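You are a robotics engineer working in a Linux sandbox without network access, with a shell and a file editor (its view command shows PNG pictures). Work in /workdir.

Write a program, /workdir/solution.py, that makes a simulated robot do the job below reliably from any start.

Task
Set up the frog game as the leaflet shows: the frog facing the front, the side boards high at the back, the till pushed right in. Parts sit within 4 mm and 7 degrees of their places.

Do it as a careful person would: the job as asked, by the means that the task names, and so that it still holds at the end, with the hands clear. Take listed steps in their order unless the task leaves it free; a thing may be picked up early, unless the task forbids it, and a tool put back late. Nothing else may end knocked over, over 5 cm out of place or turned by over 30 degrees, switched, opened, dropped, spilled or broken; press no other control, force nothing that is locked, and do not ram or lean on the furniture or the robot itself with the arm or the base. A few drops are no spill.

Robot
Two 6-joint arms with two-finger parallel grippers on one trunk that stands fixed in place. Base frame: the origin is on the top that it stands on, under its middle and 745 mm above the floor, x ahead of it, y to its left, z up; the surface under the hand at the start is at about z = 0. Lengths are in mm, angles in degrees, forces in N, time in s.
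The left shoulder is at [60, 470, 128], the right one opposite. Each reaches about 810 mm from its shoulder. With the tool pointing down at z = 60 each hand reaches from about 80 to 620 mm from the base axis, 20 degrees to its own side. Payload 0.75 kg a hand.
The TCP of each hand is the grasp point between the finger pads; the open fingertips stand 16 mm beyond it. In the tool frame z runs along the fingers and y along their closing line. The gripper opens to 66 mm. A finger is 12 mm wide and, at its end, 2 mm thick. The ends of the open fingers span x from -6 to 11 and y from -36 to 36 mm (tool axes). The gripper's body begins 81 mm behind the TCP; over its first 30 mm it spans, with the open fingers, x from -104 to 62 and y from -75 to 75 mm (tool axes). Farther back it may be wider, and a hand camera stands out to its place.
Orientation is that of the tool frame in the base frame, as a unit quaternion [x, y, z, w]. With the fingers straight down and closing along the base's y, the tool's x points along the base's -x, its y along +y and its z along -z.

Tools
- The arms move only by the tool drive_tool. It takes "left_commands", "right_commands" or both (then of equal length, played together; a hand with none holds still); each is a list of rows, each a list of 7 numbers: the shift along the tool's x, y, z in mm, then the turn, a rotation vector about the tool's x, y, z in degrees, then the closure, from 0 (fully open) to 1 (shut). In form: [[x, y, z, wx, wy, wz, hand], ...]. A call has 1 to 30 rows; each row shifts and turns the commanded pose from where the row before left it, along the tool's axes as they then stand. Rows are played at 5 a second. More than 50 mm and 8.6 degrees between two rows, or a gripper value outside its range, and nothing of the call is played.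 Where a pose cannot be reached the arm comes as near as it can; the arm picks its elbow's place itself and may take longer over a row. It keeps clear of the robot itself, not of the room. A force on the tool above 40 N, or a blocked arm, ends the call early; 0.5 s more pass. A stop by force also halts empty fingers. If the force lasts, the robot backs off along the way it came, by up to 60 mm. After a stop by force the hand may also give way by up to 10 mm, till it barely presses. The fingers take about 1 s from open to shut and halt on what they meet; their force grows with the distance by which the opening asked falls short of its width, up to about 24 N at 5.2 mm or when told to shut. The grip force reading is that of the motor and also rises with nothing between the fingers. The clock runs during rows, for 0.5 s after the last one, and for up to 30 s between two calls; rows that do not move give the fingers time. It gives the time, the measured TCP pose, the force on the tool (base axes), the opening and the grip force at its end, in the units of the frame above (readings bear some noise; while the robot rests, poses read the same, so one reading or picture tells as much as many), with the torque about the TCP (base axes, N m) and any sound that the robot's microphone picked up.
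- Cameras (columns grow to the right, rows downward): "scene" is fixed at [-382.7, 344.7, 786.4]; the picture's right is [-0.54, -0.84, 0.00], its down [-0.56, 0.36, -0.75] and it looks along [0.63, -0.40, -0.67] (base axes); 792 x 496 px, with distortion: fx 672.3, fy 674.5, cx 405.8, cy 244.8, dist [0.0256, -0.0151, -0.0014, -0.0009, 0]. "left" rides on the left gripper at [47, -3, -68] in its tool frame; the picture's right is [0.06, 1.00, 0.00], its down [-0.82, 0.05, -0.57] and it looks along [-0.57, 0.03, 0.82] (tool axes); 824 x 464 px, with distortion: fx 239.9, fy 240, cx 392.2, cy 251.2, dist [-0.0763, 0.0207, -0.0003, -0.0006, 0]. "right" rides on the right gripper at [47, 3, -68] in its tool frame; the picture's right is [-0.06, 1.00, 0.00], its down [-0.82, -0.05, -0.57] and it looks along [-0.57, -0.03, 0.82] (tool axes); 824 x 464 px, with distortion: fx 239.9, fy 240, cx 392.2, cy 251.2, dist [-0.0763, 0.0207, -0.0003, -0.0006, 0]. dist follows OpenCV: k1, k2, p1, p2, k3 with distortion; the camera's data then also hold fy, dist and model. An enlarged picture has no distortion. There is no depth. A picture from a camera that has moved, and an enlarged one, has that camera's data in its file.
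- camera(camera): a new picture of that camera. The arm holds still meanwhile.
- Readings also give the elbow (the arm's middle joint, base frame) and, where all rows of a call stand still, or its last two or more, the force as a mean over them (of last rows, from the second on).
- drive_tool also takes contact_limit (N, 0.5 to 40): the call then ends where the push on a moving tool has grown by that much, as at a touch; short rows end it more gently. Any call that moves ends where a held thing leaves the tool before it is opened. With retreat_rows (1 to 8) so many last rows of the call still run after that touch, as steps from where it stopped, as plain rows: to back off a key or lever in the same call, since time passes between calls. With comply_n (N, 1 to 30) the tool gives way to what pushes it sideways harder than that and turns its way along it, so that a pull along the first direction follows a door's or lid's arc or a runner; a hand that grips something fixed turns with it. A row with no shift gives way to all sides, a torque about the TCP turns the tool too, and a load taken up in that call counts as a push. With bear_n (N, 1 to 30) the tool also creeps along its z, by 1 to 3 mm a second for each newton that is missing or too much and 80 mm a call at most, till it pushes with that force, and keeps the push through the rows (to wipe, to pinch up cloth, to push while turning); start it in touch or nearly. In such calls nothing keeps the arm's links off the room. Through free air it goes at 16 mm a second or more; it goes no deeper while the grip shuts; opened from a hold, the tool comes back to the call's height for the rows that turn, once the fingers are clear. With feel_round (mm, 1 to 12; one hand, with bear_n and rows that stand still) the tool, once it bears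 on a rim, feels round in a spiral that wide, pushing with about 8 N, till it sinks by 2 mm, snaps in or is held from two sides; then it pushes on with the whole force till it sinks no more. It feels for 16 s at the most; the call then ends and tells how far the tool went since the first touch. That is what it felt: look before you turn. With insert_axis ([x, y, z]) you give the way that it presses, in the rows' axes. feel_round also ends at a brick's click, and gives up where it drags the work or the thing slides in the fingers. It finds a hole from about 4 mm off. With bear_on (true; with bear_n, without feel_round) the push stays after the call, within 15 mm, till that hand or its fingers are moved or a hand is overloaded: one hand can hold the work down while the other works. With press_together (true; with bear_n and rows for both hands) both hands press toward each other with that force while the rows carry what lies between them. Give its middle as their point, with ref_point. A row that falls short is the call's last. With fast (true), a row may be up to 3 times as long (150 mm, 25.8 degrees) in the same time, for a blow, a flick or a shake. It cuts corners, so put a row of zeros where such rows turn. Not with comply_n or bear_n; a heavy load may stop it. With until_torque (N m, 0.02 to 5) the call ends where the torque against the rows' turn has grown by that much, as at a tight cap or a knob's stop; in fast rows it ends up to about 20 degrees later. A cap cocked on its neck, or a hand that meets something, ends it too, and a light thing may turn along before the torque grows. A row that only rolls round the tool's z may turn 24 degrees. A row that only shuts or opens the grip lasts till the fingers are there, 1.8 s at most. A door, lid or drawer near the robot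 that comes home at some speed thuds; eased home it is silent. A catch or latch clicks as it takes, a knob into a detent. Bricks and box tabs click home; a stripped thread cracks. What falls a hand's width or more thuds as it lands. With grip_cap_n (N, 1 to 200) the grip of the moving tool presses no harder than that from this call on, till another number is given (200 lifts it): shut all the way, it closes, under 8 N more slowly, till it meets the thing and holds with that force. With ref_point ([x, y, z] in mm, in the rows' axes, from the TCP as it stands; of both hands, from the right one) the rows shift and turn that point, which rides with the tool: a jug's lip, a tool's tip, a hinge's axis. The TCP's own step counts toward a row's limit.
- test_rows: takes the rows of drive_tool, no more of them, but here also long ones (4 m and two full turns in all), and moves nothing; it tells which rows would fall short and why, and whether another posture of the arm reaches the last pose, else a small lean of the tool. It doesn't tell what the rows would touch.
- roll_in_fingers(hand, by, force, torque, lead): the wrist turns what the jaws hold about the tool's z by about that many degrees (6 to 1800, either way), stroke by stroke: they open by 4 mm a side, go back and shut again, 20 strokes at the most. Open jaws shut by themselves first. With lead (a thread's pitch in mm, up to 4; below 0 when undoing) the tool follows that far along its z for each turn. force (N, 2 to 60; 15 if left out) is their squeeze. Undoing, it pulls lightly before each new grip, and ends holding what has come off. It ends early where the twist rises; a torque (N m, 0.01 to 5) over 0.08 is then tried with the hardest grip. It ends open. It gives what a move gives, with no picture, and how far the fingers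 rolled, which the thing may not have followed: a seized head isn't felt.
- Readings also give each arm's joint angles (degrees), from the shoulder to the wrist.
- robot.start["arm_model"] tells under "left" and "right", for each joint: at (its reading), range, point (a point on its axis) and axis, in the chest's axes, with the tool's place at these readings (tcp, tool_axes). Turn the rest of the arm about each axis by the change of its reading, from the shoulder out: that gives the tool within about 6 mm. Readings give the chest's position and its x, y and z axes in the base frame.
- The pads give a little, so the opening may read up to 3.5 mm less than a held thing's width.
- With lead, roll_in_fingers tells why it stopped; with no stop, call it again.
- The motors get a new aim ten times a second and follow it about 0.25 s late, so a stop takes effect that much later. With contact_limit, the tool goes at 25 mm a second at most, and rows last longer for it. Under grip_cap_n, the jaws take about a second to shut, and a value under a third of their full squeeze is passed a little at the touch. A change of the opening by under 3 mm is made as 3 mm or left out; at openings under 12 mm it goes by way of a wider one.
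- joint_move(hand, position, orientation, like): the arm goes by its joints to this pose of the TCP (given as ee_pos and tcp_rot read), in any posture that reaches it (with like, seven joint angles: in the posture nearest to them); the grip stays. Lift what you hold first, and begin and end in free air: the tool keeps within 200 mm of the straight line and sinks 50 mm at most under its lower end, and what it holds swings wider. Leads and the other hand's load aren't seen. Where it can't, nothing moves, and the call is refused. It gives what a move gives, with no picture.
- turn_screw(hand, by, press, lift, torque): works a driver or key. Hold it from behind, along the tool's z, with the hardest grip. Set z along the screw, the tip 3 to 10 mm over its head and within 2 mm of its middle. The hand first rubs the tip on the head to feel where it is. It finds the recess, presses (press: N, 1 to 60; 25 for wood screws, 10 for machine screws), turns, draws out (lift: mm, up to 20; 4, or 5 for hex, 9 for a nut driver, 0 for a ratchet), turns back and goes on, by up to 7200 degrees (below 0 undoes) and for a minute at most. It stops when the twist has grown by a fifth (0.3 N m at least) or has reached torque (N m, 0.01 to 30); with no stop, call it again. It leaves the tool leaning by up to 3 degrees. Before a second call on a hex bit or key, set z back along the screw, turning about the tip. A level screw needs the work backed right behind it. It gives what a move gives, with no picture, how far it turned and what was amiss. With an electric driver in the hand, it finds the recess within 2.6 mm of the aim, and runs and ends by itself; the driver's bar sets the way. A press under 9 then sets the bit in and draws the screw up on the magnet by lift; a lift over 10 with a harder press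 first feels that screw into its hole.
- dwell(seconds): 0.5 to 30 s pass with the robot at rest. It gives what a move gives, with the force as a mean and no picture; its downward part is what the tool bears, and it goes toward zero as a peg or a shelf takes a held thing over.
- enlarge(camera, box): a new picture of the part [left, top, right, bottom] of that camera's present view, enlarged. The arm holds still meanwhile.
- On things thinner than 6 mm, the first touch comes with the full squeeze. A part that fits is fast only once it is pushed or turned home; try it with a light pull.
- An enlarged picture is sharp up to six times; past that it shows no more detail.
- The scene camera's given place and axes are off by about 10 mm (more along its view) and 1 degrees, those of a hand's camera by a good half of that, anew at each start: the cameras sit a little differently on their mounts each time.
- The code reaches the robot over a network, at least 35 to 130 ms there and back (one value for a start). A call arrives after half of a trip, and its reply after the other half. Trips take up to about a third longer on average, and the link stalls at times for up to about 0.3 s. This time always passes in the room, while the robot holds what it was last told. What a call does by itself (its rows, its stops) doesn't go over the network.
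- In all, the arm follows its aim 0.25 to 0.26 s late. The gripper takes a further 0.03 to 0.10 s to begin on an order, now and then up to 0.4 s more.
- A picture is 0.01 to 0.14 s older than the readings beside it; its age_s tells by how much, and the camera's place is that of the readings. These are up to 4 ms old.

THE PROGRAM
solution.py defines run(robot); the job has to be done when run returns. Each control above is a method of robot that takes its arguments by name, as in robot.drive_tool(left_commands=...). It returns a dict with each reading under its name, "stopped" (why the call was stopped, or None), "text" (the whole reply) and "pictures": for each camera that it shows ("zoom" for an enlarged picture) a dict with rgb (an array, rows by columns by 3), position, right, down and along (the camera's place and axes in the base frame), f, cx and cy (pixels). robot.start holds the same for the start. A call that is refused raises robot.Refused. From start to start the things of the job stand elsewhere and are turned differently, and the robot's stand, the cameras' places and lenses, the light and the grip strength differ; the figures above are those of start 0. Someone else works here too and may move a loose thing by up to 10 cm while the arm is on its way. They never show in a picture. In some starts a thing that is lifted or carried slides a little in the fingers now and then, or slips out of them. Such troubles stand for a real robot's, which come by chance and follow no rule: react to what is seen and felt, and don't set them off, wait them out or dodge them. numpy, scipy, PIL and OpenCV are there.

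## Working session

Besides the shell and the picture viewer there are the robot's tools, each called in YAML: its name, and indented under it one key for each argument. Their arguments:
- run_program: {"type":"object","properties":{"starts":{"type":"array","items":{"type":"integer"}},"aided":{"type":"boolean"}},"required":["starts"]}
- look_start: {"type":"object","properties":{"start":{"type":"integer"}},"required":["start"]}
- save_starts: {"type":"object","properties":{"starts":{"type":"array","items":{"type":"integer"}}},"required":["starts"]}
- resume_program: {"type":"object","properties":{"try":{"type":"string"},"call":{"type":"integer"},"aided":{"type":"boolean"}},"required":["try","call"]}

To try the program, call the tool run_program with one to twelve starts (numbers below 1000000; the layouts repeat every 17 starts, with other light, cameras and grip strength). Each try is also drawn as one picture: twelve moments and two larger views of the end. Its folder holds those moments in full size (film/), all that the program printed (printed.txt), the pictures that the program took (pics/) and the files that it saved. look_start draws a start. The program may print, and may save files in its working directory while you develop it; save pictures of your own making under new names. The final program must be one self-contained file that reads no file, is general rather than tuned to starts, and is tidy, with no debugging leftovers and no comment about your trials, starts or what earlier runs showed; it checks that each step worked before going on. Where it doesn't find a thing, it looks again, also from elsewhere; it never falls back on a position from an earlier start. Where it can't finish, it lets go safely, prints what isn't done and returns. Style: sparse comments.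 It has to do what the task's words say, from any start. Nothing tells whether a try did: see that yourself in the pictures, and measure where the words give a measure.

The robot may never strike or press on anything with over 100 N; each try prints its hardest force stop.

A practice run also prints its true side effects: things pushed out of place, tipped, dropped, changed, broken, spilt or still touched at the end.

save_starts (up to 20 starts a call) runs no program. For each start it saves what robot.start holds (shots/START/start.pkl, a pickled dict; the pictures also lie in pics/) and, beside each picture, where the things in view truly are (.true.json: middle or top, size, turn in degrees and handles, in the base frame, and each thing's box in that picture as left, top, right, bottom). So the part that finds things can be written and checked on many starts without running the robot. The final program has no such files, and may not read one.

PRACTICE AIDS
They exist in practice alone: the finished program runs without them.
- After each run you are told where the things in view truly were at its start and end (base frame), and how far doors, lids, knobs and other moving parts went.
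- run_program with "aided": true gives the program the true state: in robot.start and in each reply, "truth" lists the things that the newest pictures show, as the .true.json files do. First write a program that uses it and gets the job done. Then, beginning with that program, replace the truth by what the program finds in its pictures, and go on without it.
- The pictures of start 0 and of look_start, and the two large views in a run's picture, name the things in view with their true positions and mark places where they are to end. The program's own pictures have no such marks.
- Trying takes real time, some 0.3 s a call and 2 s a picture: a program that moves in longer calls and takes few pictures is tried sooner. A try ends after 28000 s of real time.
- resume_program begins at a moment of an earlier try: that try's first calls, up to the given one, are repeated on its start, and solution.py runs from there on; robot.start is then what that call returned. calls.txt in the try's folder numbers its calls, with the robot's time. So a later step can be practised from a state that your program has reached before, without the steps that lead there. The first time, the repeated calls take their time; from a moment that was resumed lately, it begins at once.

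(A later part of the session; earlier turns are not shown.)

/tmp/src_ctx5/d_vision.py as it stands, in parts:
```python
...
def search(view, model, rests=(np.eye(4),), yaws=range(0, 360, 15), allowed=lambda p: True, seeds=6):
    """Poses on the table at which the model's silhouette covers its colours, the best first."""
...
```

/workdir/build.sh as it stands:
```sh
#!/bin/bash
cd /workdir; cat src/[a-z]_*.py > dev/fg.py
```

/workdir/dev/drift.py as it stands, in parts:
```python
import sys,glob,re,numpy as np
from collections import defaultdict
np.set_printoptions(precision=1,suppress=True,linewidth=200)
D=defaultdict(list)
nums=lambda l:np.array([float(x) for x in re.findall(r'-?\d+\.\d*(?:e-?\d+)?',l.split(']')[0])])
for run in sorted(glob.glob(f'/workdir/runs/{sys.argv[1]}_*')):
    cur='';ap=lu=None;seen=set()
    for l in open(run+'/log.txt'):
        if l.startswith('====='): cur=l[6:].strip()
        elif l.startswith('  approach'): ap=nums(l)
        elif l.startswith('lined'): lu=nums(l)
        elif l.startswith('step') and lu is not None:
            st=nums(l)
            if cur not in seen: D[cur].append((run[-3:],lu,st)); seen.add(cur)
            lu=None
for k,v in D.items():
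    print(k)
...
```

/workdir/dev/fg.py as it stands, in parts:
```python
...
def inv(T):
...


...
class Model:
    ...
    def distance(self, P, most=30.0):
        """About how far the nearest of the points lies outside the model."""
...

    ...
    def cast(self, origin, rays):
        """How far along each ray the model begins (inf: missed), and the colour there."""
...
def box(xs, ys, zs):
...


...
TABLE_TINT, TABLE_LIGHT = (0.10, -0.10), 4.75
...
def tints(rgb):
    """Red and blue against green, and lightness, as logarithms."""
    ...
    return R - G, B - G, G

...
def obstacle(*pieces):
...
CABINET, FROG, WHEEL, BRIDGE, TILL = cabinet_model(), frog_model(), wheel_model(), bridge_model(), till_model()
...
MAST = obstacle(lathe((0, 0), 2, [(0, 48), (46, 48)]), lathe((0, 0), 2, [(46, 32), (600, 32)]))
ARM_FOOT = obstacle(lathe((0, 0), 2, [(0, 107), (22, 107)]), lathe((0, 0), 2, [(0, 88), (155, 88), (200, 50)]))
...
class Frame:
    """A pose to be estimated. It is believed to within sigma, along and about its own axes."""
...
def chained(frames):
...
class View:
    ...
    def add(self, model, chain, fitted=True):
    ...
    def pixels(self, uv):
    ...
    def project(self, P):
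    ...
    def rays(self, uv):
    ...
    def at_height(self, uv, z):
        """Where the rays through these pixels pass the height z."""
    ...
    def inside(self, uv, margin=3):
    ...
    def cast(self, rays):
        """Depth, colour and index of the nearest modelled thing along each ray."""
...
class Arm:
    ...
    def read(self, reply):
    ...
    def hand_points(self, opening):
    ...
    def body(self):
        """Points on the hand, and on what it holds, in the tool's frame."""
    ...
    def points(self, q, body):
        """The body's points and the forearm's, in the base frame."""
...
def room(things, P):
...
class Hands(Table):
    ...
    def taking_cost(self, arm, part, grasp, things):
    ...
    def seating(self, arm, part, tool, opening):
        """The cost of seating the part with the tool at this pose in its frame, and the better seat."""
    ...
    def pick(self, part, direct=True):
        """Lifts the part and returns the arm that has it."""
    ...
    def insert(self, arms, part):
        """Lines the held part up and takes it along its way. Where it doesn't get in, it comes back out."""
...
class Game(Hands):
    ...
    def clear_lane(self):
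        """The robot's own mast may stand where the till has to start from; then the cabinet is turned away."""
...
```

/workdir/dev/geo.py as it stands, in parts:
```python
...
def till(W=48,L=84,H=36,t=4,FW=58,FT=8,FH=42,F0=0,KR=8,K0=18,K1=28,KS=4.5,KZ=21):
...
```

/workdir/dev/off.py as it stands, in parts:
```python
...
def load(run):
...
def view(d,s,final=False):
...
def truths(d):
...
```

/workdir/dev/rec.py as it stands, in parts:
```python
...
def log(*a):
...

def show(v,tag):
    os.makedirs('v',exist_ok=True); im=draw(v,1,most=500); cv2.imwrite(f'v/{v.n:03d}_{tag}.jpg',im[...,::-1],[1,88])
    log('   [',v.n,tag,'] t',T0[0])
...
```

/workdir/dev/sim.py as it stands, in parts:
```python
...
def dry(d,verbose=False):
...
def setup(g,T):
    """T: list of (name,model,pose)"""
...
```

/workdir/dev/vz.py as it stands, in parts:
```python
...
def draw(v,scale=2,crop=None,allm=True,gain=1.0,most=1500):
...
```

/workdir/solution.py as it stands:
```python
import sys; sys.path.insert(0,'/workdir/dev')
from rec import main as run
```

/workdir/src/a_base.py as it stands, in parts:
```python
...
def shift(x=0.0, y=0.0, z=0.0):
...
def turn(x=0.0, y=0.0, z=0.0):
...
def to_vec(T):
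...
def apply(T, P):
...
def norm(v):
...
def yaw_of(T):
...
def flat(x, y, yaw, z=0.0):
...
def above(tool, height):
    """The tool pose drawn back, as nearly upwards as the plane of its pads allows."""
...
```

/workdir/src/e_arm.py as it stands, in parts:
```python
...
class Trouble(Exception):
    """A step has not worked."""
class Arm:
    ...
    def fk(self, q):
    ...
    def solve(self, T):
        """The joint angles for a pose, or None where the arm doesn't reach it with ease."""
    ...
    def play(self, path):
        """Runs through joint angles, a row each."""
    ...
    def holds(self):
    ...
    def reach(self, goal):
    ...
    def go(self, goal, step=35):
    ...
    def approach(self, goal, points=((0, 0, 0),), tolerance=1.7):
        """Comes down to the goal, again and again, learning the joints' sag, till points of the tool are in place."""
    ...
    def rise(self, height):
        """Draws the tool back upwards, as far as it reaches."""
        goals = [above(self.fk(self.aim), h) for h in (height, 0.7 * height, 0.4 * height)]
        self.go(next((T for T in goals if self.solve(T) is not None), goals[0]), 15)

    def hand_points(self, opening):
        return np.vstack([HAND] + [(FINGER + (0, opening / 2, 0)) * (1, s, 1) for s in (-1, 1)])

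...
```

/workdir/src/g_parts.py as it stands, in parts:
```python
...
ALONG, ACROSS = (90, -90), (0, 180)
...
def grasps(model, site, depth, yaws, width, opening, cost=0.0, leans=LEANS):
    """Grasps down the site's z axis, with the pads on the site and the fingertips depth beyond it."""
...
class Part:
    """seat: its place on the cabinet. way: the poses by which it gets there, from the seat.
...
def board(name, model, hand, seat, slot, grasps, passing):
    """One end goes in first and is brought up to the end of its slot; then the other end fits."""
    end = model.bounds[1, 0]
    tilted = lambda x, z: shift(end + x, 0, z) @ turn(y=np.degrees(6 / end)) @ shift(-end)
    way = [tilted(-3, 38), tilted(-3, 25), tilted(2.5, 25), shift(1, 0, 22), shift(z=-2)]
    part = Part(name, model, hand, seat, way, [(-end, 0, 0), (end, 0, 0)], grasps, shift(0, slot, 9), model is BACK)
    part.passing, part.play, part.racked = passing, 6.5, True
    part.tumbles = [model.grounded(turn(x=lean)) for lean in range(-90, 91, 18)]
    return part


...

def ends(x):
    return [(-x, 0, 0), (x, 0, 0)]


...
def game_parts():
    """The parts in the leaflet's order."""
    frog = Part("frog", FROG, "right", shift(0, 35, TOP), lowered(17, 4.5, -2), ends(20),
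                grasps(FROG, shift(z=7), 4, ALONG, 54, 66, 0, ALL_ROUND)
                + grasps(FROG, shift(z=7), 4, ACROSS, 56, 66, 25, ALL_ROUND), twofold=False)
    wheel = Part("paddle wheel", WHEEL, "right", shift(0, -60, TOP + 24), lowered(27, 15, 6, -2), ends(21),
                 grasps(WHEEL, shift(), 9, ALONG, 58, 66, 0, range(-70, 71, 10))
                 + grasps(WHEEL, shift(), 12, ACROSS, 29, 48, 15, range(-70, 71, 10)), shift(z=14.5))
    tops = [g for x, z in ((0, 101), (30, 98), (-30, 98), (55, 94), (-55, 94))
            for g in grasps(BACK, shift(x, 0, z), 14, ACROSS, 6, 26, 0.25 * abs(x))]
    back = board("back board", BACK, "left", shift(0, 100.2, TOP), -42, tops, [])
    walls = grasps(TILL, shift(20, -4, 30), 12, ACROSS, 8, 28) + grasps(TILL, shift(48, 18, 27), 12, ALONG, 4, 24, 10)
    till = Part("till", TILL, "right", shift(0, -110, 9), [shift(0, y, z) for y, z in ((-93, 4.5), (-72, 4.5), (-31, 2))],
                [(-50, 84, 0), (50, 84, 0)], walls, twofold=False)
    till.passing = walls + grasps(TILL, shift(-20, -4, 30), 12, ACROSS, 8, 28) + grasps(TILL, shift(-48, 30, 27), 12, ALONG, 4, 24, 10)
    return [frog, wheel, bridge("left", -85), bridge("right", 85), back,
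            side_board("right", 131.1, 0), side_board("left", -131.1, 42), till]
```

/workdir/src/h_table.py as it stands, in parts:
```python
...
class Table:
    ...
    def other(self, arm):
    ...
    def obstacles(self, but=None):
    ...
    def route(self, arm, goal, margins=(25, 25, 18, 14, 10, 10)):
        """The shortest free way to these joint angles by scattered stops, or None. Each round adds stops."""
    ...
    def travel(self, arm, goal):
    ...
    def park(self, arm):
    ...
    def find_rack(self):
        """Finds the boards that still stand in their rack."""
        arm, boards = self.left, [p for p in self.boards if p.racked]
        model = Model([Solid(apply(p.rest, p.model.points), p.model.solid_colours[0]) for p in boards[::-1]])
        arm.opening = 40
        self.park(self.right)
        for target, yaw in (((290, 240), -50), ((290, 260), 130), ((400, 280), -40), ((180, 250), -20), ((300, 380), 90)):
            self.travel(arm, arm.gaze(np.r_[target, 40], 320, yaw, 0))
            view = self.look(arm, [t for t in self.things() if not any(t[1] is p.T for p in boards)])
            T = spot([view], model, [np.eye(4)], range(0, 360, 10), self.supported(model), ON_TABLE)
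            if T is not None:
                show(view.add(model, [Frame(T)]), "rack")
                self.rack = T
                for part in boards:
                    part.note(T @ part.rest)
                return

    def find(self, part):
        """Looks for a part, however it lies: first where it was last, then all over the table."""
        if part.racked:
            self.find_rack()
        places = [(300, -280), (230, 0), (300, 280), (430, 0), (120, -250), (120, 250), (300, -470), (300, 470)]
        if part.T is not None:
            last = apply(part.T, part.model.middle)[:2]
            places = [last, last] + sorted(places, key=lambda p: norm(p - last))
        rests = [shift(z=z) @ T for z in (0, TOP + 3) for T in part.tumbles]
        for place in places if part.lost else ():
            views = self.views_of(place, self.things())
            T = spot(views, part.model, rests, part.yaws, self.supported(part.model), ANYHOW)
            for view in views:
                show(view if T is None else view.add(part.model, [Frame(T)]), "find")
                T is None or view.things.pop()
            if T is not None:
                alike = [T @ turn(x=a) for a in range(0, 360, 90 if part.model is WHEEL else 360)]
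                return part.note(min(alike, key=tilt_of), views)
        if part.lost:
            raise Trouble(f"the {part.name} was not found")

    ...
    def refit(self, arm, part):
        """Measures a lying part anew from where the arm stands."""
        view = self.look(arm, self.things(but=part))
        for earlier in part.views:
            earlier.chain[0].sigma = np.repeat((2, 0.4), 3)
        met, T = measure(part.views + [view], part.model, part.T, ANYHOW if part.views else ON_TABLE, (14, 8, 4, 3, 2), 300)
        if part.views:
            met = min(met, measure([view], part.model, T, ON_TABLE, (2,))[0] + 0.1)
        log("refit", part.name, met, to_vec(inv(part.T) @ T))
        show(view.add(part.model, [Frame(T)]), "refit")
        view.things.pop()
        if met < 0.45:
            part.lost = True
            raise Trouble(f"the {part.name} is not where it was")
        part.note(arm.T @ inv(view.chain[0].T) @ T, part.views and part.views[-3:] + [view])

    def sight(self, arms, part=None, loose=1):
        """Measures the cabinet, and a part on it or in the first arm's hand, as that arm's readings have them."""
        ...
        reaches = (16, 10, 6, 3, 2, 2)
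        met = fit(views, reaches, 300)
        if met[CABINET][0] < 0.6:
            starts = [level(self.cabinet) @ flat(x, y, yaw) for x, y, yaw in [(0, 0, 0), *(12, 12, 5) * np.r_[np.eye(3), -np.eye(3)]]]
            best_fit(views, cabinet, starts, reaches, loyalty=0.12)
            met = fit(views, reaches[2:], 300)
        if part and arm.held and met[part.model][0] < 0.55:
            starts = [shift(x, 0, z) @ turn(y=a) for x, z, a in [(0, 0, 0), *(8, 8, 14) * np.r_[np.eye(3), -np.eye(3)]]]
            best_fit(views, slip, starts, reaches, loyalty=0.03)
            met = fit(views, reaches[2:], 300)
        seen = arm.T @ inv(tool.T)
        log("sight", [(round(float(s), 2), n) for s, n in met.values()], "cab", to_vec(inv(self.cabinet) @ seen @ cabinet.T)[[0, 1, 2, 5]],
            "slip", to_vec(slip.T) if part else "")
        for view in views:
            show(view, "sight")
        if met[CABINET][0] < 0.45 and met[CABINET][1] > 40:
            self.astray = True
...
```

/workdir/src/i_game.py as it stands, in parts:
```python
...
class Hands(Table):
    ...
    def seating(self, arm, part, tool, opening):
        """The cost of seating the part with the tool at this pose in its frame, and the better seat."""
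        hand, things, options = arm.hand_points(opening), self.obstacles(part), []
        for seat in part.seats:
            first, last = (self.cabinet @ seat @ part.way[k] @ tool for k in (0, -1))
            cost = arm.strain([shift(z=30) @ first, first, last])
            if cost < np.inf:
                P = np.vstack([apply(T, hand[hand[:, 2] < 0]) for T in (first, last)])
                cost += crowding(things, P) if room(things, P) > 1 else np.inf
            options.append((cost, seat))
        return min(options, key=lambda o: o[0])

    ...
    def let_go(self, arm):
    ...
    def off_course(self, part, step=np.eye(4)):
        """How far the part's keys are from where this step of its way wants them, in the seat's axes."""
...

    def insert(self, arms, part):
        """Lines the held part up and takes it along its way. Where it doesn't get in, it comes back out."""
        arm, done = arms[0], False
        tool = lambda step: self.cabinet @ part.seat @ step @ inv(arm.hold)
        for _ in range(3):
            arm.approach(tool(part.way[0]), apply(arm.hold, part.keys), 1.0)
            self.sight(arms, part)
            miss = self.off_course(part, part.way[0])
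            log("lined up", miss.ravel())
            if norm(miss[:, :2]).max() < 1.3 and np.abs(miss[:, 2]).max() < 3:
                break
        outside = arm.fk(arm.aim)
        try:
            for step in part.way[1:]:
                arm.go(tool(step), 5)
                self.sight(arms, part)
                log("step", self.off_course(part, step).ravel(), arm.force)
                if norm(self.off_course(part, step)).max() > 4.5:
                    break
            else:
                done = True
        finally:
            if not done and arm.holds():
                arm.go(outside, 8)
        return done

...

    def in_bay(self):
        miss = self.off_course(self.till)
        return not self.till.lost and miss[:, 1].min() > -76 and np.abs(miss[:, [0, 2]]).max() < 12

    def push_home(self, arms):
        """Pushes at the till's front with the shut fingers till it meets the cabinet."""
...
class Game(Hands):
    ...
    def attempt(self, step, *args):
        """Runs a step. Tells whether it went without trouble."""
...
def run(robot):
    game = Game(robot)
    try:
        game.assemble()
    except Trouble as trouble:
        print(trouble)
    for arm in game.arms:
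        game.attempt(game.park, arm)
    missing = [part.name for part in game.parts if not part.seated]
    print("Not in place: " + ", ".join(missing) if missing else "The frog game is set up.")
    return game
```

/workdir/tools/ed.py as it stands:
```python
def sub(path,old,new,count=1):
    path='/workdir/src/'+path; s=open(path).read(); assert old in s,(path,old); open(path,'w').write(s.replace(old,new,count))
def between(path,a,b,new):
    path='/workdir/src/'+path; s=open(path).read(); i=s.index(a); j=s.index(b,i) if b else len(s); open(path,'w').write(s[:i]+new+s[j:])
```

View /tmp/a.png

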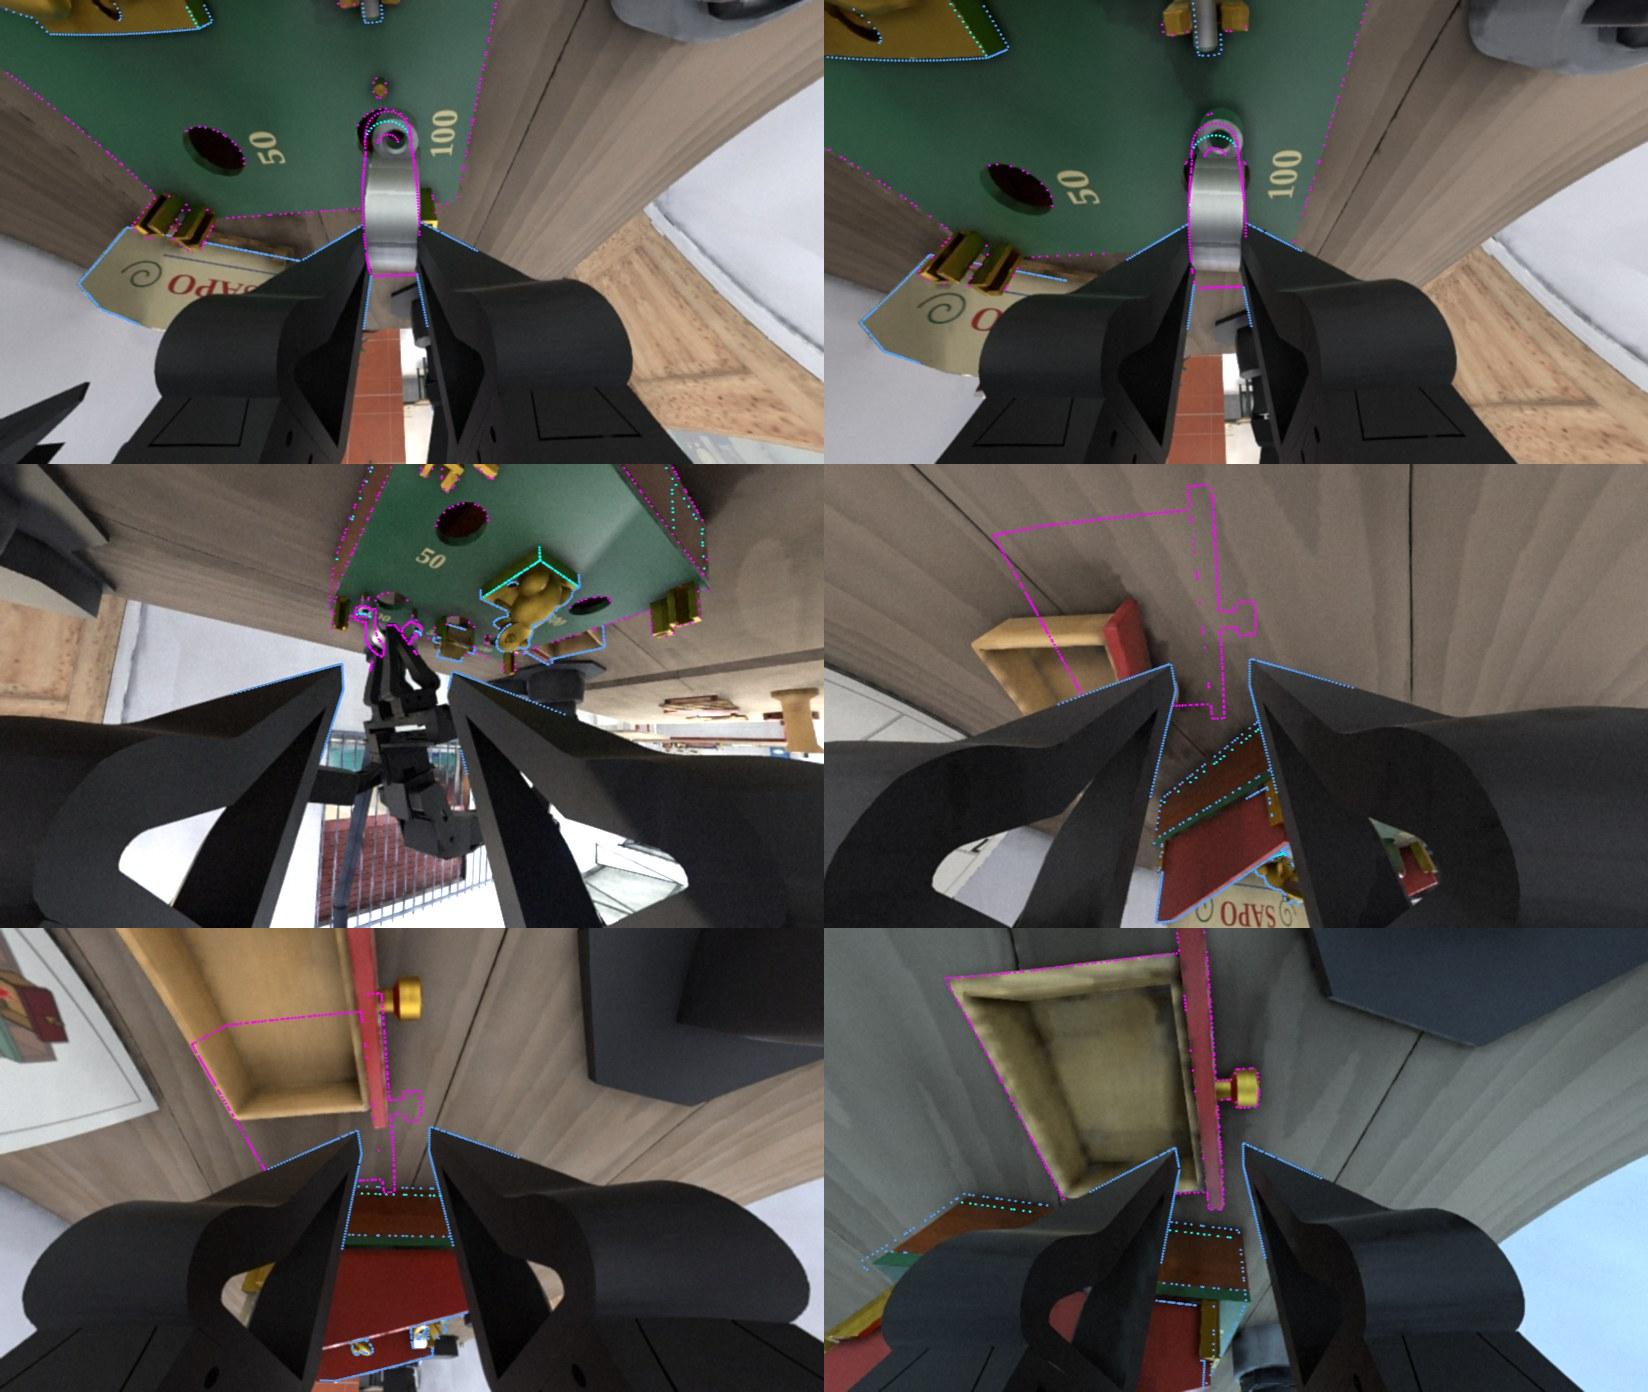

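```bash
cd /workdir/dev; cat > bal.py <<'E'
from off import *
import sys
def boxes(s):
    out=[]
    for t in s['truth']:
        lo,hi=t['foot_top_z']; a,b=t['size'][:2]
        if t['tilt']>10: a=b=max(t['size'])
        out.append((obstacle(box((-a/2-15,a/2+15),(-b/2-15,b/2+15),(lo-1,hi+8))),flat(*t['centre'][:2],t['yaw'])))
    return out
for run in sorted(glob.glob(f'/workdir/runs/{sys.argv[1]}_*')):
    d=load(run); R=[]
    for s in d['shots'][12::3]:
        v=view(d,s)
        for m,T in boxes(s)+[(MAST,np.eye(4)),(ARM_FOOT,shift(60,470)),(ARM_FOOT,shift(60,-470))]: v.add(m,[Frame(T)],False)
        uv=np.mgrid[6:824:12,6:464:12].reshape(2,-1).T.astype(float)
        P=v.at_height(uv,0); ok=(P[:,0]>-30)&(P[:,0]<580)&(abs(P[:,1])<600)&np.isinf(v.cast(v.rays(uv))[0])&(uv[:,1]<260)
        if ok.sum()<60: R.append((s['n'],ok.sum(),0,0,0)); continue
        r,b,l=tints(v.pixels(uv[None,ok])[0]); R.append((s['n'],ok.sum(),np.median(r)-.1,np.median(b)+.1,np.median(l)-4.75))
    R=np.array(R); e=norm(R[:,2:4]); print(run[-3:],len(R),'few',(R[:,1]<60).sum(),'err50/90',np.percentile(e,[50,90]),'bad',[(int(r[0]),int(r[1]),round(r[2],2).item(),round(r[3],2).item()) for r in R[e>0.07]][:7])
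E
time python bal.py 023
```

```text
500 47 few 11 err50/90 [0.   0.01] bad [(456, 343, -0.14, 0.01)]
501 56 few 11 err50/90 [0.   0.01] bad []
502 72 few 25 err50/90 [0.   0.01] bad [(167, 239, -0.13, 0.1), (188, 234, -0.13, 0.1), (209, 234, -0.15, 0.1), (225, 233, -0.13, 0.1)]
503 101 few 45 err50/90 [0.   0.01] bad []
504 53 few 13 err50/90 [0.   0.01] bad [(180, 224, -0.13, 0.12), (196, 218, -0.1, 0.11), (222, 88, -0.07, 0.15), (241, 84, -0.07, 0.17), (330, 190, -0.13, 0.01)]
505 55 few 14 err50/90 [0.   0.01] bad []
506 78 few 29 err50/90 [0.   0.01] bad []
507 70 few 22 err50/90 [0.   0.01] bad [(131, 179, 0.03, -0.11), (146, 177, 0.1, -0.11)]
508 50 few 12 err50/90 [0.   0.01] bad []
509 113 few 33 err50/90 [0.   0.01] bad [(307, 249, -0.02, 0.12), (787, 317, -0.02, -0.08), (803, 311, -0.02, -0.09), (1009, 508, -0.17, 0.06)]
510 49 few 16 err50/90 [0.   0.01] bad []
511 51 few 17 err50/90 [0.   0.01] bad [(463, 96, -0.15, 0.03), (482, 92, -0.17, 0.04)]
real	0m29.462s
user	0m48.673s
sys	0m0.897s
```

```bash
cd /workdir; cat > /tmp/e.py <<'E'
from ed import *
between('d_vision.py',"        r, b, light = tints(self.rgb[:self.size","    def relative",'''        uv = np.mgrid[0:self.size[0]:5, 0:self.size[1] // 2:5].reshape(2, -1).T
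        x, y, _ = self.at_height(uv, 0).T
        r, b, light = tints(self.pixels(uv[None])[0])
        likely = (x > -60) & (x < 600) & (np.abs(y) < 620) & (light > 4)
        seen, table = np.c_[r, b][likely], np.array(TABLE_TINT)
        for width in (0.09, 0.08, 0.07, 0.06, 0.05, 0.04, 0.03, 0.03):
            weight = np.exp(-0.5 * (norm(seen - table) / width) ** 2)
            table = (weight @ seen + 5 * table) / (weight.sum() + 5)
        if weight.sum() > 0.04 * len(light) and norm(table - TABLE_TINT) < 0.22:
            dim = TABLE_LIGHT - weight @ light[likely] / weight.sum()
            self.rgb *= np.exp(1.08 * np.insert(TABLE_TINT - table, 1, 0) + dim).astype(np.float32)

''')
E
PYTHONPATH=tools python /tmp/e.py; ./build.sh; cd dev; python bal.py 023; python bal.py 022
```

```text
500 47 few 11 err50/90 [0.   0.01] bad []
501 56 few 11 err50/90 [0.   0.01] bad []
502 72 few 25 err50/90 [0.   0.01] bad []
503 101 few 45 err50/90 [0.   0.01] bad []
504 53 few 13 err50/90 [0.   0.01] bad []
505 55 few 14 err50/90 [0.   0.01] bad []
506 78 few 29 err50/90 [0.   0.01] bad []
507 70 few 22 err50/90 [0.   0.01] bad []
508 50 few 12 err50/90 [0.   0.01] bad [(345, 63, 0.05, 0.11)]
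509 113 few 33 err50/90 [0.   0.01] bad [(787, 317, -0.02, -0.08), (803, 311, -0.02, -0.09)]
510 49 few 16 err50/90 [0.   0.01] bad []
511 51 few 17 err50/90 [0.   0.01] bad []
306 45 few 14 err50/90 [0.   0.01] bad []
324 47 few 14 err50/90 [0.   0.01] bad []
342 58 few 17 err50/90 [0.   0.01] bad []
360 52 few 11 err50/90 [0.   0.01] bad []
378 52 few 12 err50/90 [0.   0.01] bad []
396 44 few 11 err50/90 [0.   0.01] bad []
414 44 few 9 err50/90 [0.01 0.01] bad []
432 54 few 7 err50/90 [0.   0.01] bad []
```

```bash
cd /workdir/dev; cat > bal2.py <<'E'
from off import *
import sys
tot=[]
for run in sorted(glob.glob(f'/workdir/runs/{sys.argv[1]}_*')):
    d=load(run); R=[]
    for s in d['shots'][12::2]:
        c=[t for t in s['truth'] if 'cabinet' in t['name']]
        if not c: continue
        v=view(d,s); C=flat(*c[0]['centre'][:2],c[0]['yaw'])
        P=apply(C,np.mgrid[-120:121:8,-95:90:8,62:63].reshape(3,-1).T); Q=apply(inv(chained(v.chain)),P); uv=v.project(Q); ok=v.inside(uv)&(Q[:,2]>20)&(uv[:,1]<230)
        if ok.sum()<150: continue
        px=v.pixels(uv[None,ok])[0]; r,b,l=tints(px); k=(r<np.percentile(r,50))
        R.append((s['n'],np.median(r[k]),np.median(b[k]),np.median(l[k])))
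    R=np.array(R); m=np.median(R,0); e=abs(R[:,2]-m[2]); tot+=list(e)
    print(run[-3:],len(R),m[1:],[(int(r[0]),round(r[1],2).item(),round(r[2],2).item()) for r in R[e>0.1]][:6])
print(np.percentile(tot,[50,90,97,99,100]))
E
python bal2.py 023
```

```text
500 63 [-0.29 -0.2   4.46] [(372, -0.21, -0.05), (377, -0.21, -0.05), (382, -0.2, -0.06), (387, -0.21, -0.09)]
501 67 [-0.41 -0.23  4.61] [(65, -0.24, -0.09), (321, -0.26, -0.06), (327, -0.27, -0.09), (332, -0.28, -0.11), (337, -0.28, -0.11), (369, -0.26, -0.05)]
502 90 [-0.36 -0.25  4.52] [(654, -0.26, -0.15)]
503 139 [-0.34 -0.24  4.45] [(630, -0.3, -0.06), (635, -0.3, -0.07), (640, -0.31, -0.09), (645, -0.29, -0.09), (650, -0.31, -0.1), (655, -0.31, -0.13)]
504 70 [-0.32 -0.22  4.43] [(303, -0.4, -0.32), (309, -0.41, -0.32), (378, -0.3, -0.32), (412, -0.29, -0.1), (417, -0.29, -0.1), (422, -0.29, -0.11)]
505 73 [-0.3 -0.2  4.5] [(421, -0.26, -0.05), (428, -0.24, -0.05), (433, -0.23, -0.06), (438, -0.24, -0.06), (443, -0.23, -0.07), (448, -0.23, -0.1)]
506 95 [-0.38 -0.23  4.51] [(90, -0.36, -0.09), (95, -0.35, -0.07), (100, -0.35, -0.07)]
507 76 [-0.38 -0.21  4.54] [(667, -0.25, -0.11)]
508 63 [-0.32 -0.21  4.55] [(65, -0.26, -0.11), (94, -0.28, -0.08), (99, -0.27, -0.08), (440, -0.22, -0.1)]
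509 146 [-0.4  -0.26  4.56] [(843, -0.28, -0.16), (848, -0.29, -0.16), (862, -0.22, -0.01), (868, -0.21, -0.03), (873, -0.22, -0.05), (878, -0.22, -0.05)]
510 66 [-0.31 -0.2   4.39] [(209, -0.3, -0.07), (214, -0.28, -0.07), (219, -0.28, -0.07), (224, -0.28, -0.07), (230, -0.29, -0.07), (317, -0.27, -0.1)]
511 68 [-0.31 -0.19  4.51] [(378, -0.24, -0.05), (383, -0.24, -0.05), (388, -0.23, -0.07), (393, -0.23, -0.06), (398, -0.24, -0.08), (409, -0.23, -0.08)]
[0.03 0.08 0.14 0.19 0.25]
```

```bash
cd /workdir/runs; c(){ grep -v "approach" | cut -c1-170 | sed 's/  */ /g'; }; awk '/===== till/{f=1} f' 023_start509/log.txt | grep -v "^sight\|sight \]\|^turned"| c | sed -n 52,100p; cat ../dev/sim.py
```

```text
 watch left -59.94 -20 -35
 route left 25 [array([119., 21., 179.])]
TROUBLE the right arm has no free way
 route left 25 [array([230., 340., 240.])]
set down till 0 [ 291.63 -380.57 33.18]
 route right 25 [array([ 292., -381., 78.])]
===== till
plan till 37.77 right [48. 18.97 33.1 ] [-15.69 -15.69 -89. ] 4
 route right 25 [array([ 292., -381., 98.])]
refit till 0.85 [ 1.42 -0.78 -0.33 0.01 -0.04 -0.52]
 [ 1043 refit ] t 1621.3
refit till 0.8 [-0.08 0.69 0.05 0.03 -0.01 0.28]
 [ 1047 refit ] t 1628.4
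grasp off [-1.3 1.05 1.38 0.02 0.2 -0.5 ] width 4.3
 watch left -59.94 -20 -35
 route left 25 [array([119., 21., 179.])]
TROUBLE the right arm has no free way
 route left 25 [array([230., 340., 240.])]
set down till 0 [ 290.65 -380.78 33.94]
 route right 25 [array([ 291., -381., 79.])]
===== till
plan till 37.76 right [48. 18.97 33.1 ] [-15.69 -15.69 -89. ] 4
 route right 25 [array([ 292., -381., 98.])]
refit till 0.81 [ 0.56 -3.3 -0.29 0. -0.03 -0.39]
 [ 1063 refit ] t 1675.3
refit till 0.84 [ 0.13 0.58 0.04 0. -0.03 0.25]
 [ 1067 refit ] t 1682.2
grasp off [-0.26 -0.38 0.94 -0.2 0.13 -0.25] width 4.3
 watch left -59.94 -20 -35
 route left 25 [array([119., 21., 179.])]
 route right 25 [array([ 207., -387., 180.]), array([ 54., -176., 197.]), array([ 53., -159., 77.])]
lined up [-0.61 0.84 0.03 -0.61 1.26 0.09]
lined up [-0.67 -0.68 0.68 -0.67 -0.84 0.16]
step [ -1.99 -10.44 -1.52 -2.06 -7. -0.42] [-2.7 -3.1 -1.2]
lined up [ 0.73 1.16 -0.87 0.73 0.83 -0.83]
lined up [-0.46 0.32 1.54 -0.46 0.22 1.69]
step [-2.46 -2.75 1.07 -2.48 -0.64 1.57] [-2.5 7.6 -3.1]
step [-1. -2.44 0.75 -1. -1.87 0.73] [-0.8 -2.9 -0.2]
 route right 25 [array([ 109., -200., 102.]), array([ 60., -138., 93.])]
pushed [-1.58 -0.56 -1.6 -0.02 -0.28 -0.43] [-1.1 -7.3 0.4] -2.03
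sits till [0.47 0.47 0.05 0.46 0.24 1.17]
===== inspect
 route right 25 [array([ 175., -227., 224.]), array([ 230., -340., 240.])]
 route left 25 [array([230., 340., 240.])]
 watch right -49.49 40 -15
 route right 25 [array([ 161., -113., 259.])]
 watch left -41.73 100 25
 route left 25 [array([268., 24., 261.])]
sits frog [-0.41 -0.09 -0.73 -0.41 0.44 -0.66]
"""kinematic dry run: no vision, perfect arms; tests planning"""
from off import *
import time
class Fake:
    Refused=RuntimeError
    def __init__(s,start): s.start=start
def dry(d,verbose=False):
    r=Fake(dict(d['start'],pictures={h:loadpic(f"{d['run']}/pics/000_{h}.png") for h in ('left','right')}))
    g=Game(r); fg.log=(lambda *a: print(*[np.round(x,1) if isinstance(x,(float,np.floating)) else x for x in a])) if verbose else (lambda *a: None)
    for a in (g.left,g.right):
        def play(path,a=a):
            if len(path): a.aim=a.q=path[-1]
            a.T=a.fk(a.q); a.width=a.opening if a.opening or a.grasp is None else a.grasp.width
        a.play=play; a.play([a.solve(a.berth)]); a.offsets=d['offsets'][a.hand] if 'offsets' in d else a.offsets
    def sight(arms,part=None,**k):
        if part and arms[0].held: part.T=arms[0].T@arms[0].hold
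        elif part: part.T=g.cabinet@part.seat
    g.sight=sight; g.refit=lambda arm,part: None
    return g
def setup(g,T):
    """T: list of (name,model,pose)"""
    by=lambda m:[t[2] for t in T if t[1] is m]
    g.cabinet=by(CABINET)[0]; P=g.parts
    P[0].T=by(FROG)[0]; P[1].T=by(WHEEL)[0]; P[2].T,P[3].T=by(BRIDGE); g.till.T=by(TILL)[0]
    g.rack=by(BACK)[0]@inv(P[4].rest)
    for p in g.boards: p.T=g.rack@p.rest
    g.leaflet=flat(420,-230,0)
    for p in P: p.lost=False
if __name__=='__main__':
    for run in ([a for a in sys.argv[1:] if len(a)>2] or RUNS[int(sys.argv[1])::2]):
        d=load(run); g=dry(d,len(sys.argv[1])>2); setup(g,truths(d)); t=time.time(); out=[]; c0=g.cabinet
        PL=[]; lg=fg.log; fg.log=lambda *a:(lg(*a),PL.append(f'{a[2]:.0f}{a[3][0]}{a[6]}') if a[0]=='plan' else PL.append(a[0]) if a[0] in ('meeting','set down','post') else 0)
        for p in g.parts:
            fg.log('=====',p.name)
            try:
                for _ in range(5):
                    if not p.seated: g.fit_in(p)
                assert p.seated
                if p is g.till: g.turn_back(c0); g.inspect(); PL.append(to_vec(inv(c0)@g.cabinet).round())
            except Trouble as e:
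                import traceback; out.append(f'{p.name}: {e} @'+'>'.join(f'{f.name}:{f.lineno}' for f in traceback.extract_tb(e.__traceback__)[2:]))
                for a in (g.left,g.right): a.held=None; a.play([a.solve(a.berth)])
                p.T=g.cabinet@p.seat; p.seated=True
        print(run[-12:],round(time.time()-t),*PL,out,flush=True)
```

```bash
cd /workdir; cp -r src dev/bak/src_ctx6; cat > /tmp/e.py <<'E'
from ed import *
between('i_game.py',"    def insert(self","    def in_bay",'''    def follow(self, arms, part, step, slack):
        """Takes the held part to a step of its way, with a second push where it lags. Tells whether it got there."""
        arm, push = arms[0], np.zeros(3)
        for allowed in (slack - 1, slack):
            arm.go(self.cabinet @ part.seat @ shift(*push) @ step @ inv(arm.hold), 5)
            self.sight(arms, part)
            lags = self.off_course(part, step)
            log("step", lags.ravel(), arm.force)
            lags[:, 2] = np.maximum(lags[:, 2] + min(step[2, 3], 0), 0)
            if norm(lags).max() < allowed:
                return True
            push = -np.clip(lags[norm(lags).argmax()], -4, 4)
        return False

    def insert(self, arms, part, aside):
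        """Lines the held part up and takes it along its way. Where it doesn't get in, it comes back out."""
        arm, done = arms[0], False
        first, *steps = [shift(*aside) @ step for step in part.way]
        for _ in range(3):
            arm.approach(self.cabinet @ part.seat @ first @ inv(arm.hold), apply(arm.hold, part.keys), 1.0)
            self.sight(arms, part)
            miss = self.off_course(part, first)
            log("lined up", miss.ravel(), aside)
            if norm(miss[:, :2]).max() < 1.3 and np.abs(miss[:, 2]).max() < 3:
                break
        outside = arm.fk(arm.aim)
        try:
            done = all(self.follow(arms, part, step, 6.5 if step is steps[-1] else 4.4) for step in steps)
        finally:
            if not done and arm.holds():
                arm.go(outside, 8)
        return done

    def place(self, arm, part):
        arms, T = [arm, self.other(arm)], self.cabinet @ part.seat @ part.way[0]
        tool, path = T @ inv(arm.hold), None
        things = [t for G in (tool, shift(z=30) @ tool, self.cabinet @ part.seat @ part.way[-1] @ inv(arm.hold))
                  for t in arm.things(arm.reach(G))]
        target = apply(T, (part.keys.mean(0) + part.model.skin.mean(0)) / 2)
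        watch = lambda: self.watch(arms[1], part.model, T, tool[:3, 1], self.obstacles() + things + arm.things(), target)
        if abs(arm.T[1, 3]) > 150:
            watch()
            path = self.route(arm, arm.reach(shift(z=30) @ tool))
        if path:
            arm.play(path)
        else:
            self.park(arms[1])
            self.travel(arm, shift(z=30) @ tool)
            watch()
        self.sight(arms, part)
        if not any(self.insert(arms, part, aside) for aside in ((0, 0), (0, -1.4), (0, 1.4), (-1.4, 0), (1.4, 0))):
            raise Trouble(f"the {part.name} does not go in")
        self.let_go(arm)
        if part is self.till:
            self.push_home(arms)
        else:
            self.sight(arms, part)

''')
sub('h_table.py',"loyalty=0.03","loyalty=0.06")
sub('g_parts.py',"turn(y=np.degrees(6 / end))","turn(y=np.degrees(7.5 / end))")
sub('g_parts.py',"[tilted(-3, 38), tilted(-3, 25), tilted(2.5, 25), shift(1, 0, 22), shift(z=-2)]","[tilted(-3.7, 38), tilted(-3.7, 23), tilted(2.5, 23), shift(3.5, 0, 21), shift(z=-2)]")
between('g_parts.py',"    walls = grasps(TILL","    return [frog",'')
sub('g_parts.py',"42), till]","42), till()]")
sub('g_parts.py',"def ends(x):",'''def till():
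    """Its right back corner goes in first and is brought up to the bay's wall; then the left one fits."""
    cornered = lambda x, y, yaw, z=4.5: flat(50 + x, y, yaw, z) @ shift(-50, -84)
    way = [cornered(-4, -7, 6), cornered(-4, 10, 6), cornered(3.5, 10, 6), cornered(2, 24, 0), cornered(0, 53, 0, 2)]
    right, left = (grasps(TILL, shift(20 * s, -4, 30), 12, ACROSS, 8, 28)
                   + grasps(TILL, shift(48 * s, 18, 27), 12, ALONG, 4, 24, 10) for s in (1, -1))
    part = Part("till", TILL, "right", shift(0, -110, 9), way, [(-50, 84, 0), (50, 84, 0)], right, twofold=False)
    part.passing = right + left
    return part


def ends(x):''')
between('e_arm.py',"        goals = [above(self.fk","    def hand_points",'''        for share in (1, 0.7, 0.4):
            goal = above(self.fk(self.aim), share * height)
            if self.solve(goal) is not None:
                return self.go(goal, 15)

''')
E
PYTHONPATH=tools python /tmp/e.py; ./build.sh; cd dev; (python sim.py 0 > /tmp/s0 & python sim.py 1 > /tmp/s1; wait); cat /tmp/s0 /tmp/s1 | cut -c1-260
```

```text
s/014_start1 33 1r54 7r58 4r18 28r18 5l6 129l6 meeting 13r6 1l6 post 21r8 [ 6. 13.  0. -0.  0. 13.] []
015_start126 26 22r54 7r58 4r18 1r18 8l6 129l6 meeting 13r6 1l6 post 28r8 [ 7. 15.  0. -0.  0. 15.] []
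015_start162 54 1r54 7r58 6r18 1r18 8l6 129l6 meeting 13r6 1l6 110r8 set down post 23r8 [ 8. 18.  0. -0.  0. 18.] []
015_start180 40 6r54 9r58 1r18 1r18 7l6 129l6 meeting 13r6 1l6 110r8 set down post 21r8 [ 7. 14. -0.  0. -0. 14.] []
015_start216 35 1r54 6r58 3r18 8r18 4l6 129l6 meeting 13r6 1l6 110r8 set down post 21r8 [ 8. 16.  0.  0.  0. 16.] []
/015_start54 33 7r54 7r58 4r18 0r18 11l6 129l6 meeting 14r6 1l6 post 21r8 post [ 9. 21. -0.  0.  0. 20.] []
/015_start90 21 2r54 6r58 1r18 10r18 7l6 129l6 meeting 13r6 1l6 post 70r8 ['till: the right arm has no free way @place:1599>travel:1199']
015_start108 28 2r54 10r58 7r18 1r18 5l6 129l6 meeting 13r6 1l6 110r8 set down post 22r8 [ 9. 22. -0.  0. -0. 21.] []
015_start144 46 446r54 7r58 3r18 1r18 11l6 129l6 meeting 13r6 1l6 111r8 set down post 23r8 [ 6. 13. -0. -0.  0. 13.] []
/015_start17 31 10r54 7r58 4r18 1r18 5l6 129l6 meeting 13r6 1l6 post 21r8 [ 8. 19.  0.  0. -0. 19.] []
015_start198 40 598r54 7r58 1r18 97r18 8l6 129l6 meeting 13r6 1l6 post 21r8 [ 2.  4.  0. -0. -0.  4.] []
/015_start36 35 4r54 12r58 1r18 1r18 6l6 129l6 meeting 13r6 1l6 post 29r8 [ 4.  7. -0. -0.  0.  7.] []
/015_start72 44 7r54 7r58 1r18 1r18 8l6 129l6 meeting 13r6 1l6 111r8 set down post 21r8 [ 9. 20.  0. -0. -0. 20.] []
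```

```bash
cd /workdir/dev; cat > t.py <<'E'
from sim import *
d=load('/workdir/runs/015_start90'); g=dry(d,False); setup(g,truths(d))
for p in g.parts[:-1]: p.T=g.cabinet@p.seat; p.seated=True
print(g.cabinet[:2,3],yaw_of(g.cabinet))
g.clear_lane(); print(g.cabinet[:2,3],yaw_of(g.cabinet), apply(inv(g.cabinet),(0,0,0)))
t=g.till; arm=g.right
for gr in t.grasps:
    c=g.seating(arm,t,gr.T,gr.opening)[0]
    if c<np.inf:
        tool=g.cabinet@t.seat@t.way[0]@gr.T; P=apply(tool,arm.hand_points(gr.opening))
        q=arm.solve(shift(z=30)@tool)
        print(gr.T[:3,3],to_vec(inv(turn(y=180))@gr.T)[3:],round(c),round(g.taking_cost(arm,t,gr,g.obstacles(t))),'mast',MAST.distance(P),'forearm',MAST.distance(arm.points(q,P[:0])), 'till',MAST.distance(apply(g.cabinet@t.seat@t.way[0],TILL.skin)))
E
python t.py
```

```text
[205.81 -21.52] -78.73827909518921
[220.87 -25.48] -64.83053125340005 [-117.   -189.07   -0.  ]
[22.14 -4.   35.15] [  0. -10.   0.] 23 778 mast 30.0 forearm 30.0 till 21.579584
[23. -4. 34.] [0. 0. 0.] 20 1389 mast 30.0 forearm 30.0 till 21.579584Traceback (most recent call last):
  File "/workdir/dev/t.py", line 12, in <module>
    print(gr.T[:3,3],to_vec(inv(turn(y=180))@gr.T)[3:],round(c),round(g.taking_cost(arm,t,gr,g.obstacles(t))),'mast',MAST.distance(P),'forearm',MAST.distance(arm.points(q,P[:0])), 'till',MAST.distance(apply(g.cabinet@t.seat@t.way[0],TILL.skin)))
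                                                                ~~~~~^^^^^^^^^^^^^^^^^^^^^^^^^^^^^^^^^^^^^^^^
OverflowError: cannot convert float infinity to integer
```

```bash
cd /workdir/dev; sed -i 's/round(c),round(g.taking_cost(arm,t,gr,g.obstacles(t)))/round(c),np.round(g.taking_cost(arm,t,gr,g.obstacles(t)))/' t.py; cat >> t.py <<'E'
print(t.T[:3,3],yaw_of(t.T),g.leaflet[:3,3])
fg.log=lambda *a: print(*a)
arm=g.pick(t); 
tool=g.cabinet@t.seat@t.way[0]@inv(arm.hold); q=arm.solve(shift(z=30)@tool); print(q,arm.aim)
for m,T in g.obstacles(): print(round(room([(m,T)],arm.points(q,arm.body()))),end=' ')
E
python t.py
```

```text
[205.81 -21.52] -78.73827909518921
[220.87 -25.48] -64.83053125340005 [-117.   -189.07   -0.  ]
[22.14 -4.   35.15] [  0. -10.   0.] 23 778.0 mast 30.0 forearm 30.0 till 21.579584
[23. -4. 34.] [0. 0. 0.] 20 1389.0 mast 30.0 forearm 30.0 till 21.579584
[23.77 -4.   34.11] [ 0. 10.  0.] 22 inf mast 30.0 forearm 30.0 till 21.579584
[24.67 -4.   34.05] [ 0. 20.  0.] 32 inf mast 30.0 forearm 30.0 till 21.579584
[20.45 -4.   36.78] [ -46.59   -0.   -173.87] 45 inf mast 30.0 forearm 30.0 till 21.579584
[19.03 -4.   36.1 ] [ -31.26   -0.   -177.27] 28 inf mast 30.0 forearm 30.0 till 21.579584
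[17.86 -4.   35.15] [ -15.69   -0.   -179.32] 19 492.0 mast 21.42046 forearm 30.0 till 21.579584
[17. -4. 34.] [  -0.   -0. -180.] 46 24.0 mast 1.9576019 forearm 30.0 till 21.579584
[48.   18.97 33.1 ] [-15.69 -15.69 -89.  ] 21 inf mast 30.0 forearm 30.0 till 21.579584
[48.   20.14 32.15] [ -7.85  -7.85 -89.75] 53 inf mast 30.0 forearm 30.0 till 21.579584
[  91.64 -302.25    0.  ] -116.00000000000001 [ 420. -230.    0.]
plan till 69.81983089304302 right [17. -4. 34.] [  -0.   -0. -180.] 8
  route left 25 [array([230., 340., 240.])]
  route right 25 [array([  81., -316.,   99.])]
  approach [ 0.05 -0.01 -0.  ]
grasp off [ 0.01  0.04 -0.   -0.01  0.    0.  ] width 8
[ 93.03   2.98 116.44   0.04  60.61 -28.21] [ 82.38 -33.48 148.61  -0.01  64.92  18.34]
7 2 60 60 60 33 54 48 60 60 60 60 60 
```

```bash
cd /workdir; cat > /tmp/e.py <<'E'
from ed import *
sub('i_game.py',"if room(things, P) > 1 else np.inf","if room(things, P) > 1 and MAST.distance(P) > 10 else np.inf")
E
PYTHONPATH=tools python /tmp/e.py; ./build.sh; cd dev; python sim.py /workdir/runs/015_start90 | tail -1
cat > /workdir/tools/strip.py <<'E'
"""writes the self-contained program: python tools/strip.py OUT"""
import ast,glob,sys,re
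src=''.join(open(f).read() for f in sorted(glob.glob('/workdir/src/[a-z]_*.py')))
lines=src.split('\n'); drop=set()
def dev(n):
    if isinstance(n,ast.Expr) and isinstance(n.value,ast.Call) and getattr(n.value.func,'id','') in ('log','show'): return True
    if isinstance(n,ast.For) and all(dev(b) for b in n.body): return True
    return isinstance(n,ast.stmt) and n.lineno==n.end_lineno and lines[n.lineno-1].endswith('# DEV')
for n in ast.walk(ast.parse(src)):
    if isinstance(n,ast.stmt) and dev(n): drop|=set(range(n.lineno-1,n.end_lineno))
out='\n'.join(l for i,l in enumerate(lines) if i not in drop).rstrip()+'\n'
assert not re.search(r'\b(log|show)\(',out.replace('np.log(','')) and 'DEV' not in out
compile(out,'x','exec'); open(sys.argv[1],'w').write(out); print(len(out.split('\n')),'lines')
E
cd /workdir; cat > /tmp/e.py <<'E'
from ed import *
sub('h_table.py','''                show(view if T is None else view.add(part.model, [Frame(T)]), "find")
                T is None or view.things.pop()
''','''                show(view, "find", part.model, T)
''')
sub('h_table.py','''show(view.add(model, [Frame(T)]), "rack")''','''show(view, "rack", model, T)''')
sub('h_table.py','''        show(view.add(part.model, [Frame(T)]), "refit")
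        view.things.pop()
''','''        show(view, "refit", part.model, T)
''')
sub('i_game.py',"    return game","    return game  # DEV")
E
PYTHONPATH=tools python /tmp/e.py; python - <<'E'
s=open('/workdir/dev/rec.py').read()
s=s.replace('''def show(v,tag):
    os.makedirs('v',exist_ok=True); im=draw(v,1,most=500);''','''def show(v,tag,model=None,T=None):
    if T is not None: v.add(model,[Frame(T)])
    os.makedirs('v',exist_ok=True); im=draw(v,1,most=500)
    if T is not None: v.things.pop()
    pass;''')
open('/workdir/dev/rec.py','w').write(s)
E
./build.sh; python tools/strip.py /tmp/sol.py; grep -n "except Trouble as trouble" -A2 /tmp/sol.py
```

```text
/015_start90 28 2r54 6r58 1r18 10r18 7l6 129l6 meeting 13r6 1l6 post 110r8 set down 23r8 [ 7. 14. -0.  0.  0. 14.] []Traceback (most recent call last):
  File "/workdir/tools/strip.py", line 13, in <module>
    compile(out,'x','exec'); open(sys.argv[1],'w').write(out); print(len(out.split('\n')),'lines')
    ~~~~~~~^^^^^^^^^^^^^^^^
  File "x", line 1755
    return False
IndentationError: expected an indented block after 'except' statement on line 1754
grep: /tmp/sol.py: No such file or directory
```

```bash
cd /workdir; cat > /tmp/e.py <<'E'
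from ed import *
between('i_game.py',"    def attempt(self","    def inspect",'''    def attempt(self, step, *args):
        """Runs a step, and recovers if it fails. Tells whether it went without trouble."""
        for action in [lambda: step(*args)] + [self.recover] * 3:
            try:
                action()
                return action != self.recover
            except Trouble as trouble:
                print(str(trouble)[:150])
                log("TROUBLE" + "2" * (action == self.recover), trouble)
        return False

''')
E
PYTHONPATH=tools python /tmp/e.py; ./build.sh; python tools/strip.py /tmp/sol.py; cp solution.py dev/shim.py; cp /tmp/sol.py solution.py
```

```text
1800 lines
```

```bash
cd /workdir; cp dev/shim.py solution.py; cat solution.py
```

```text
import sys; sys.path.insert(0,'/workdir/dev')
from rec import main as run
```

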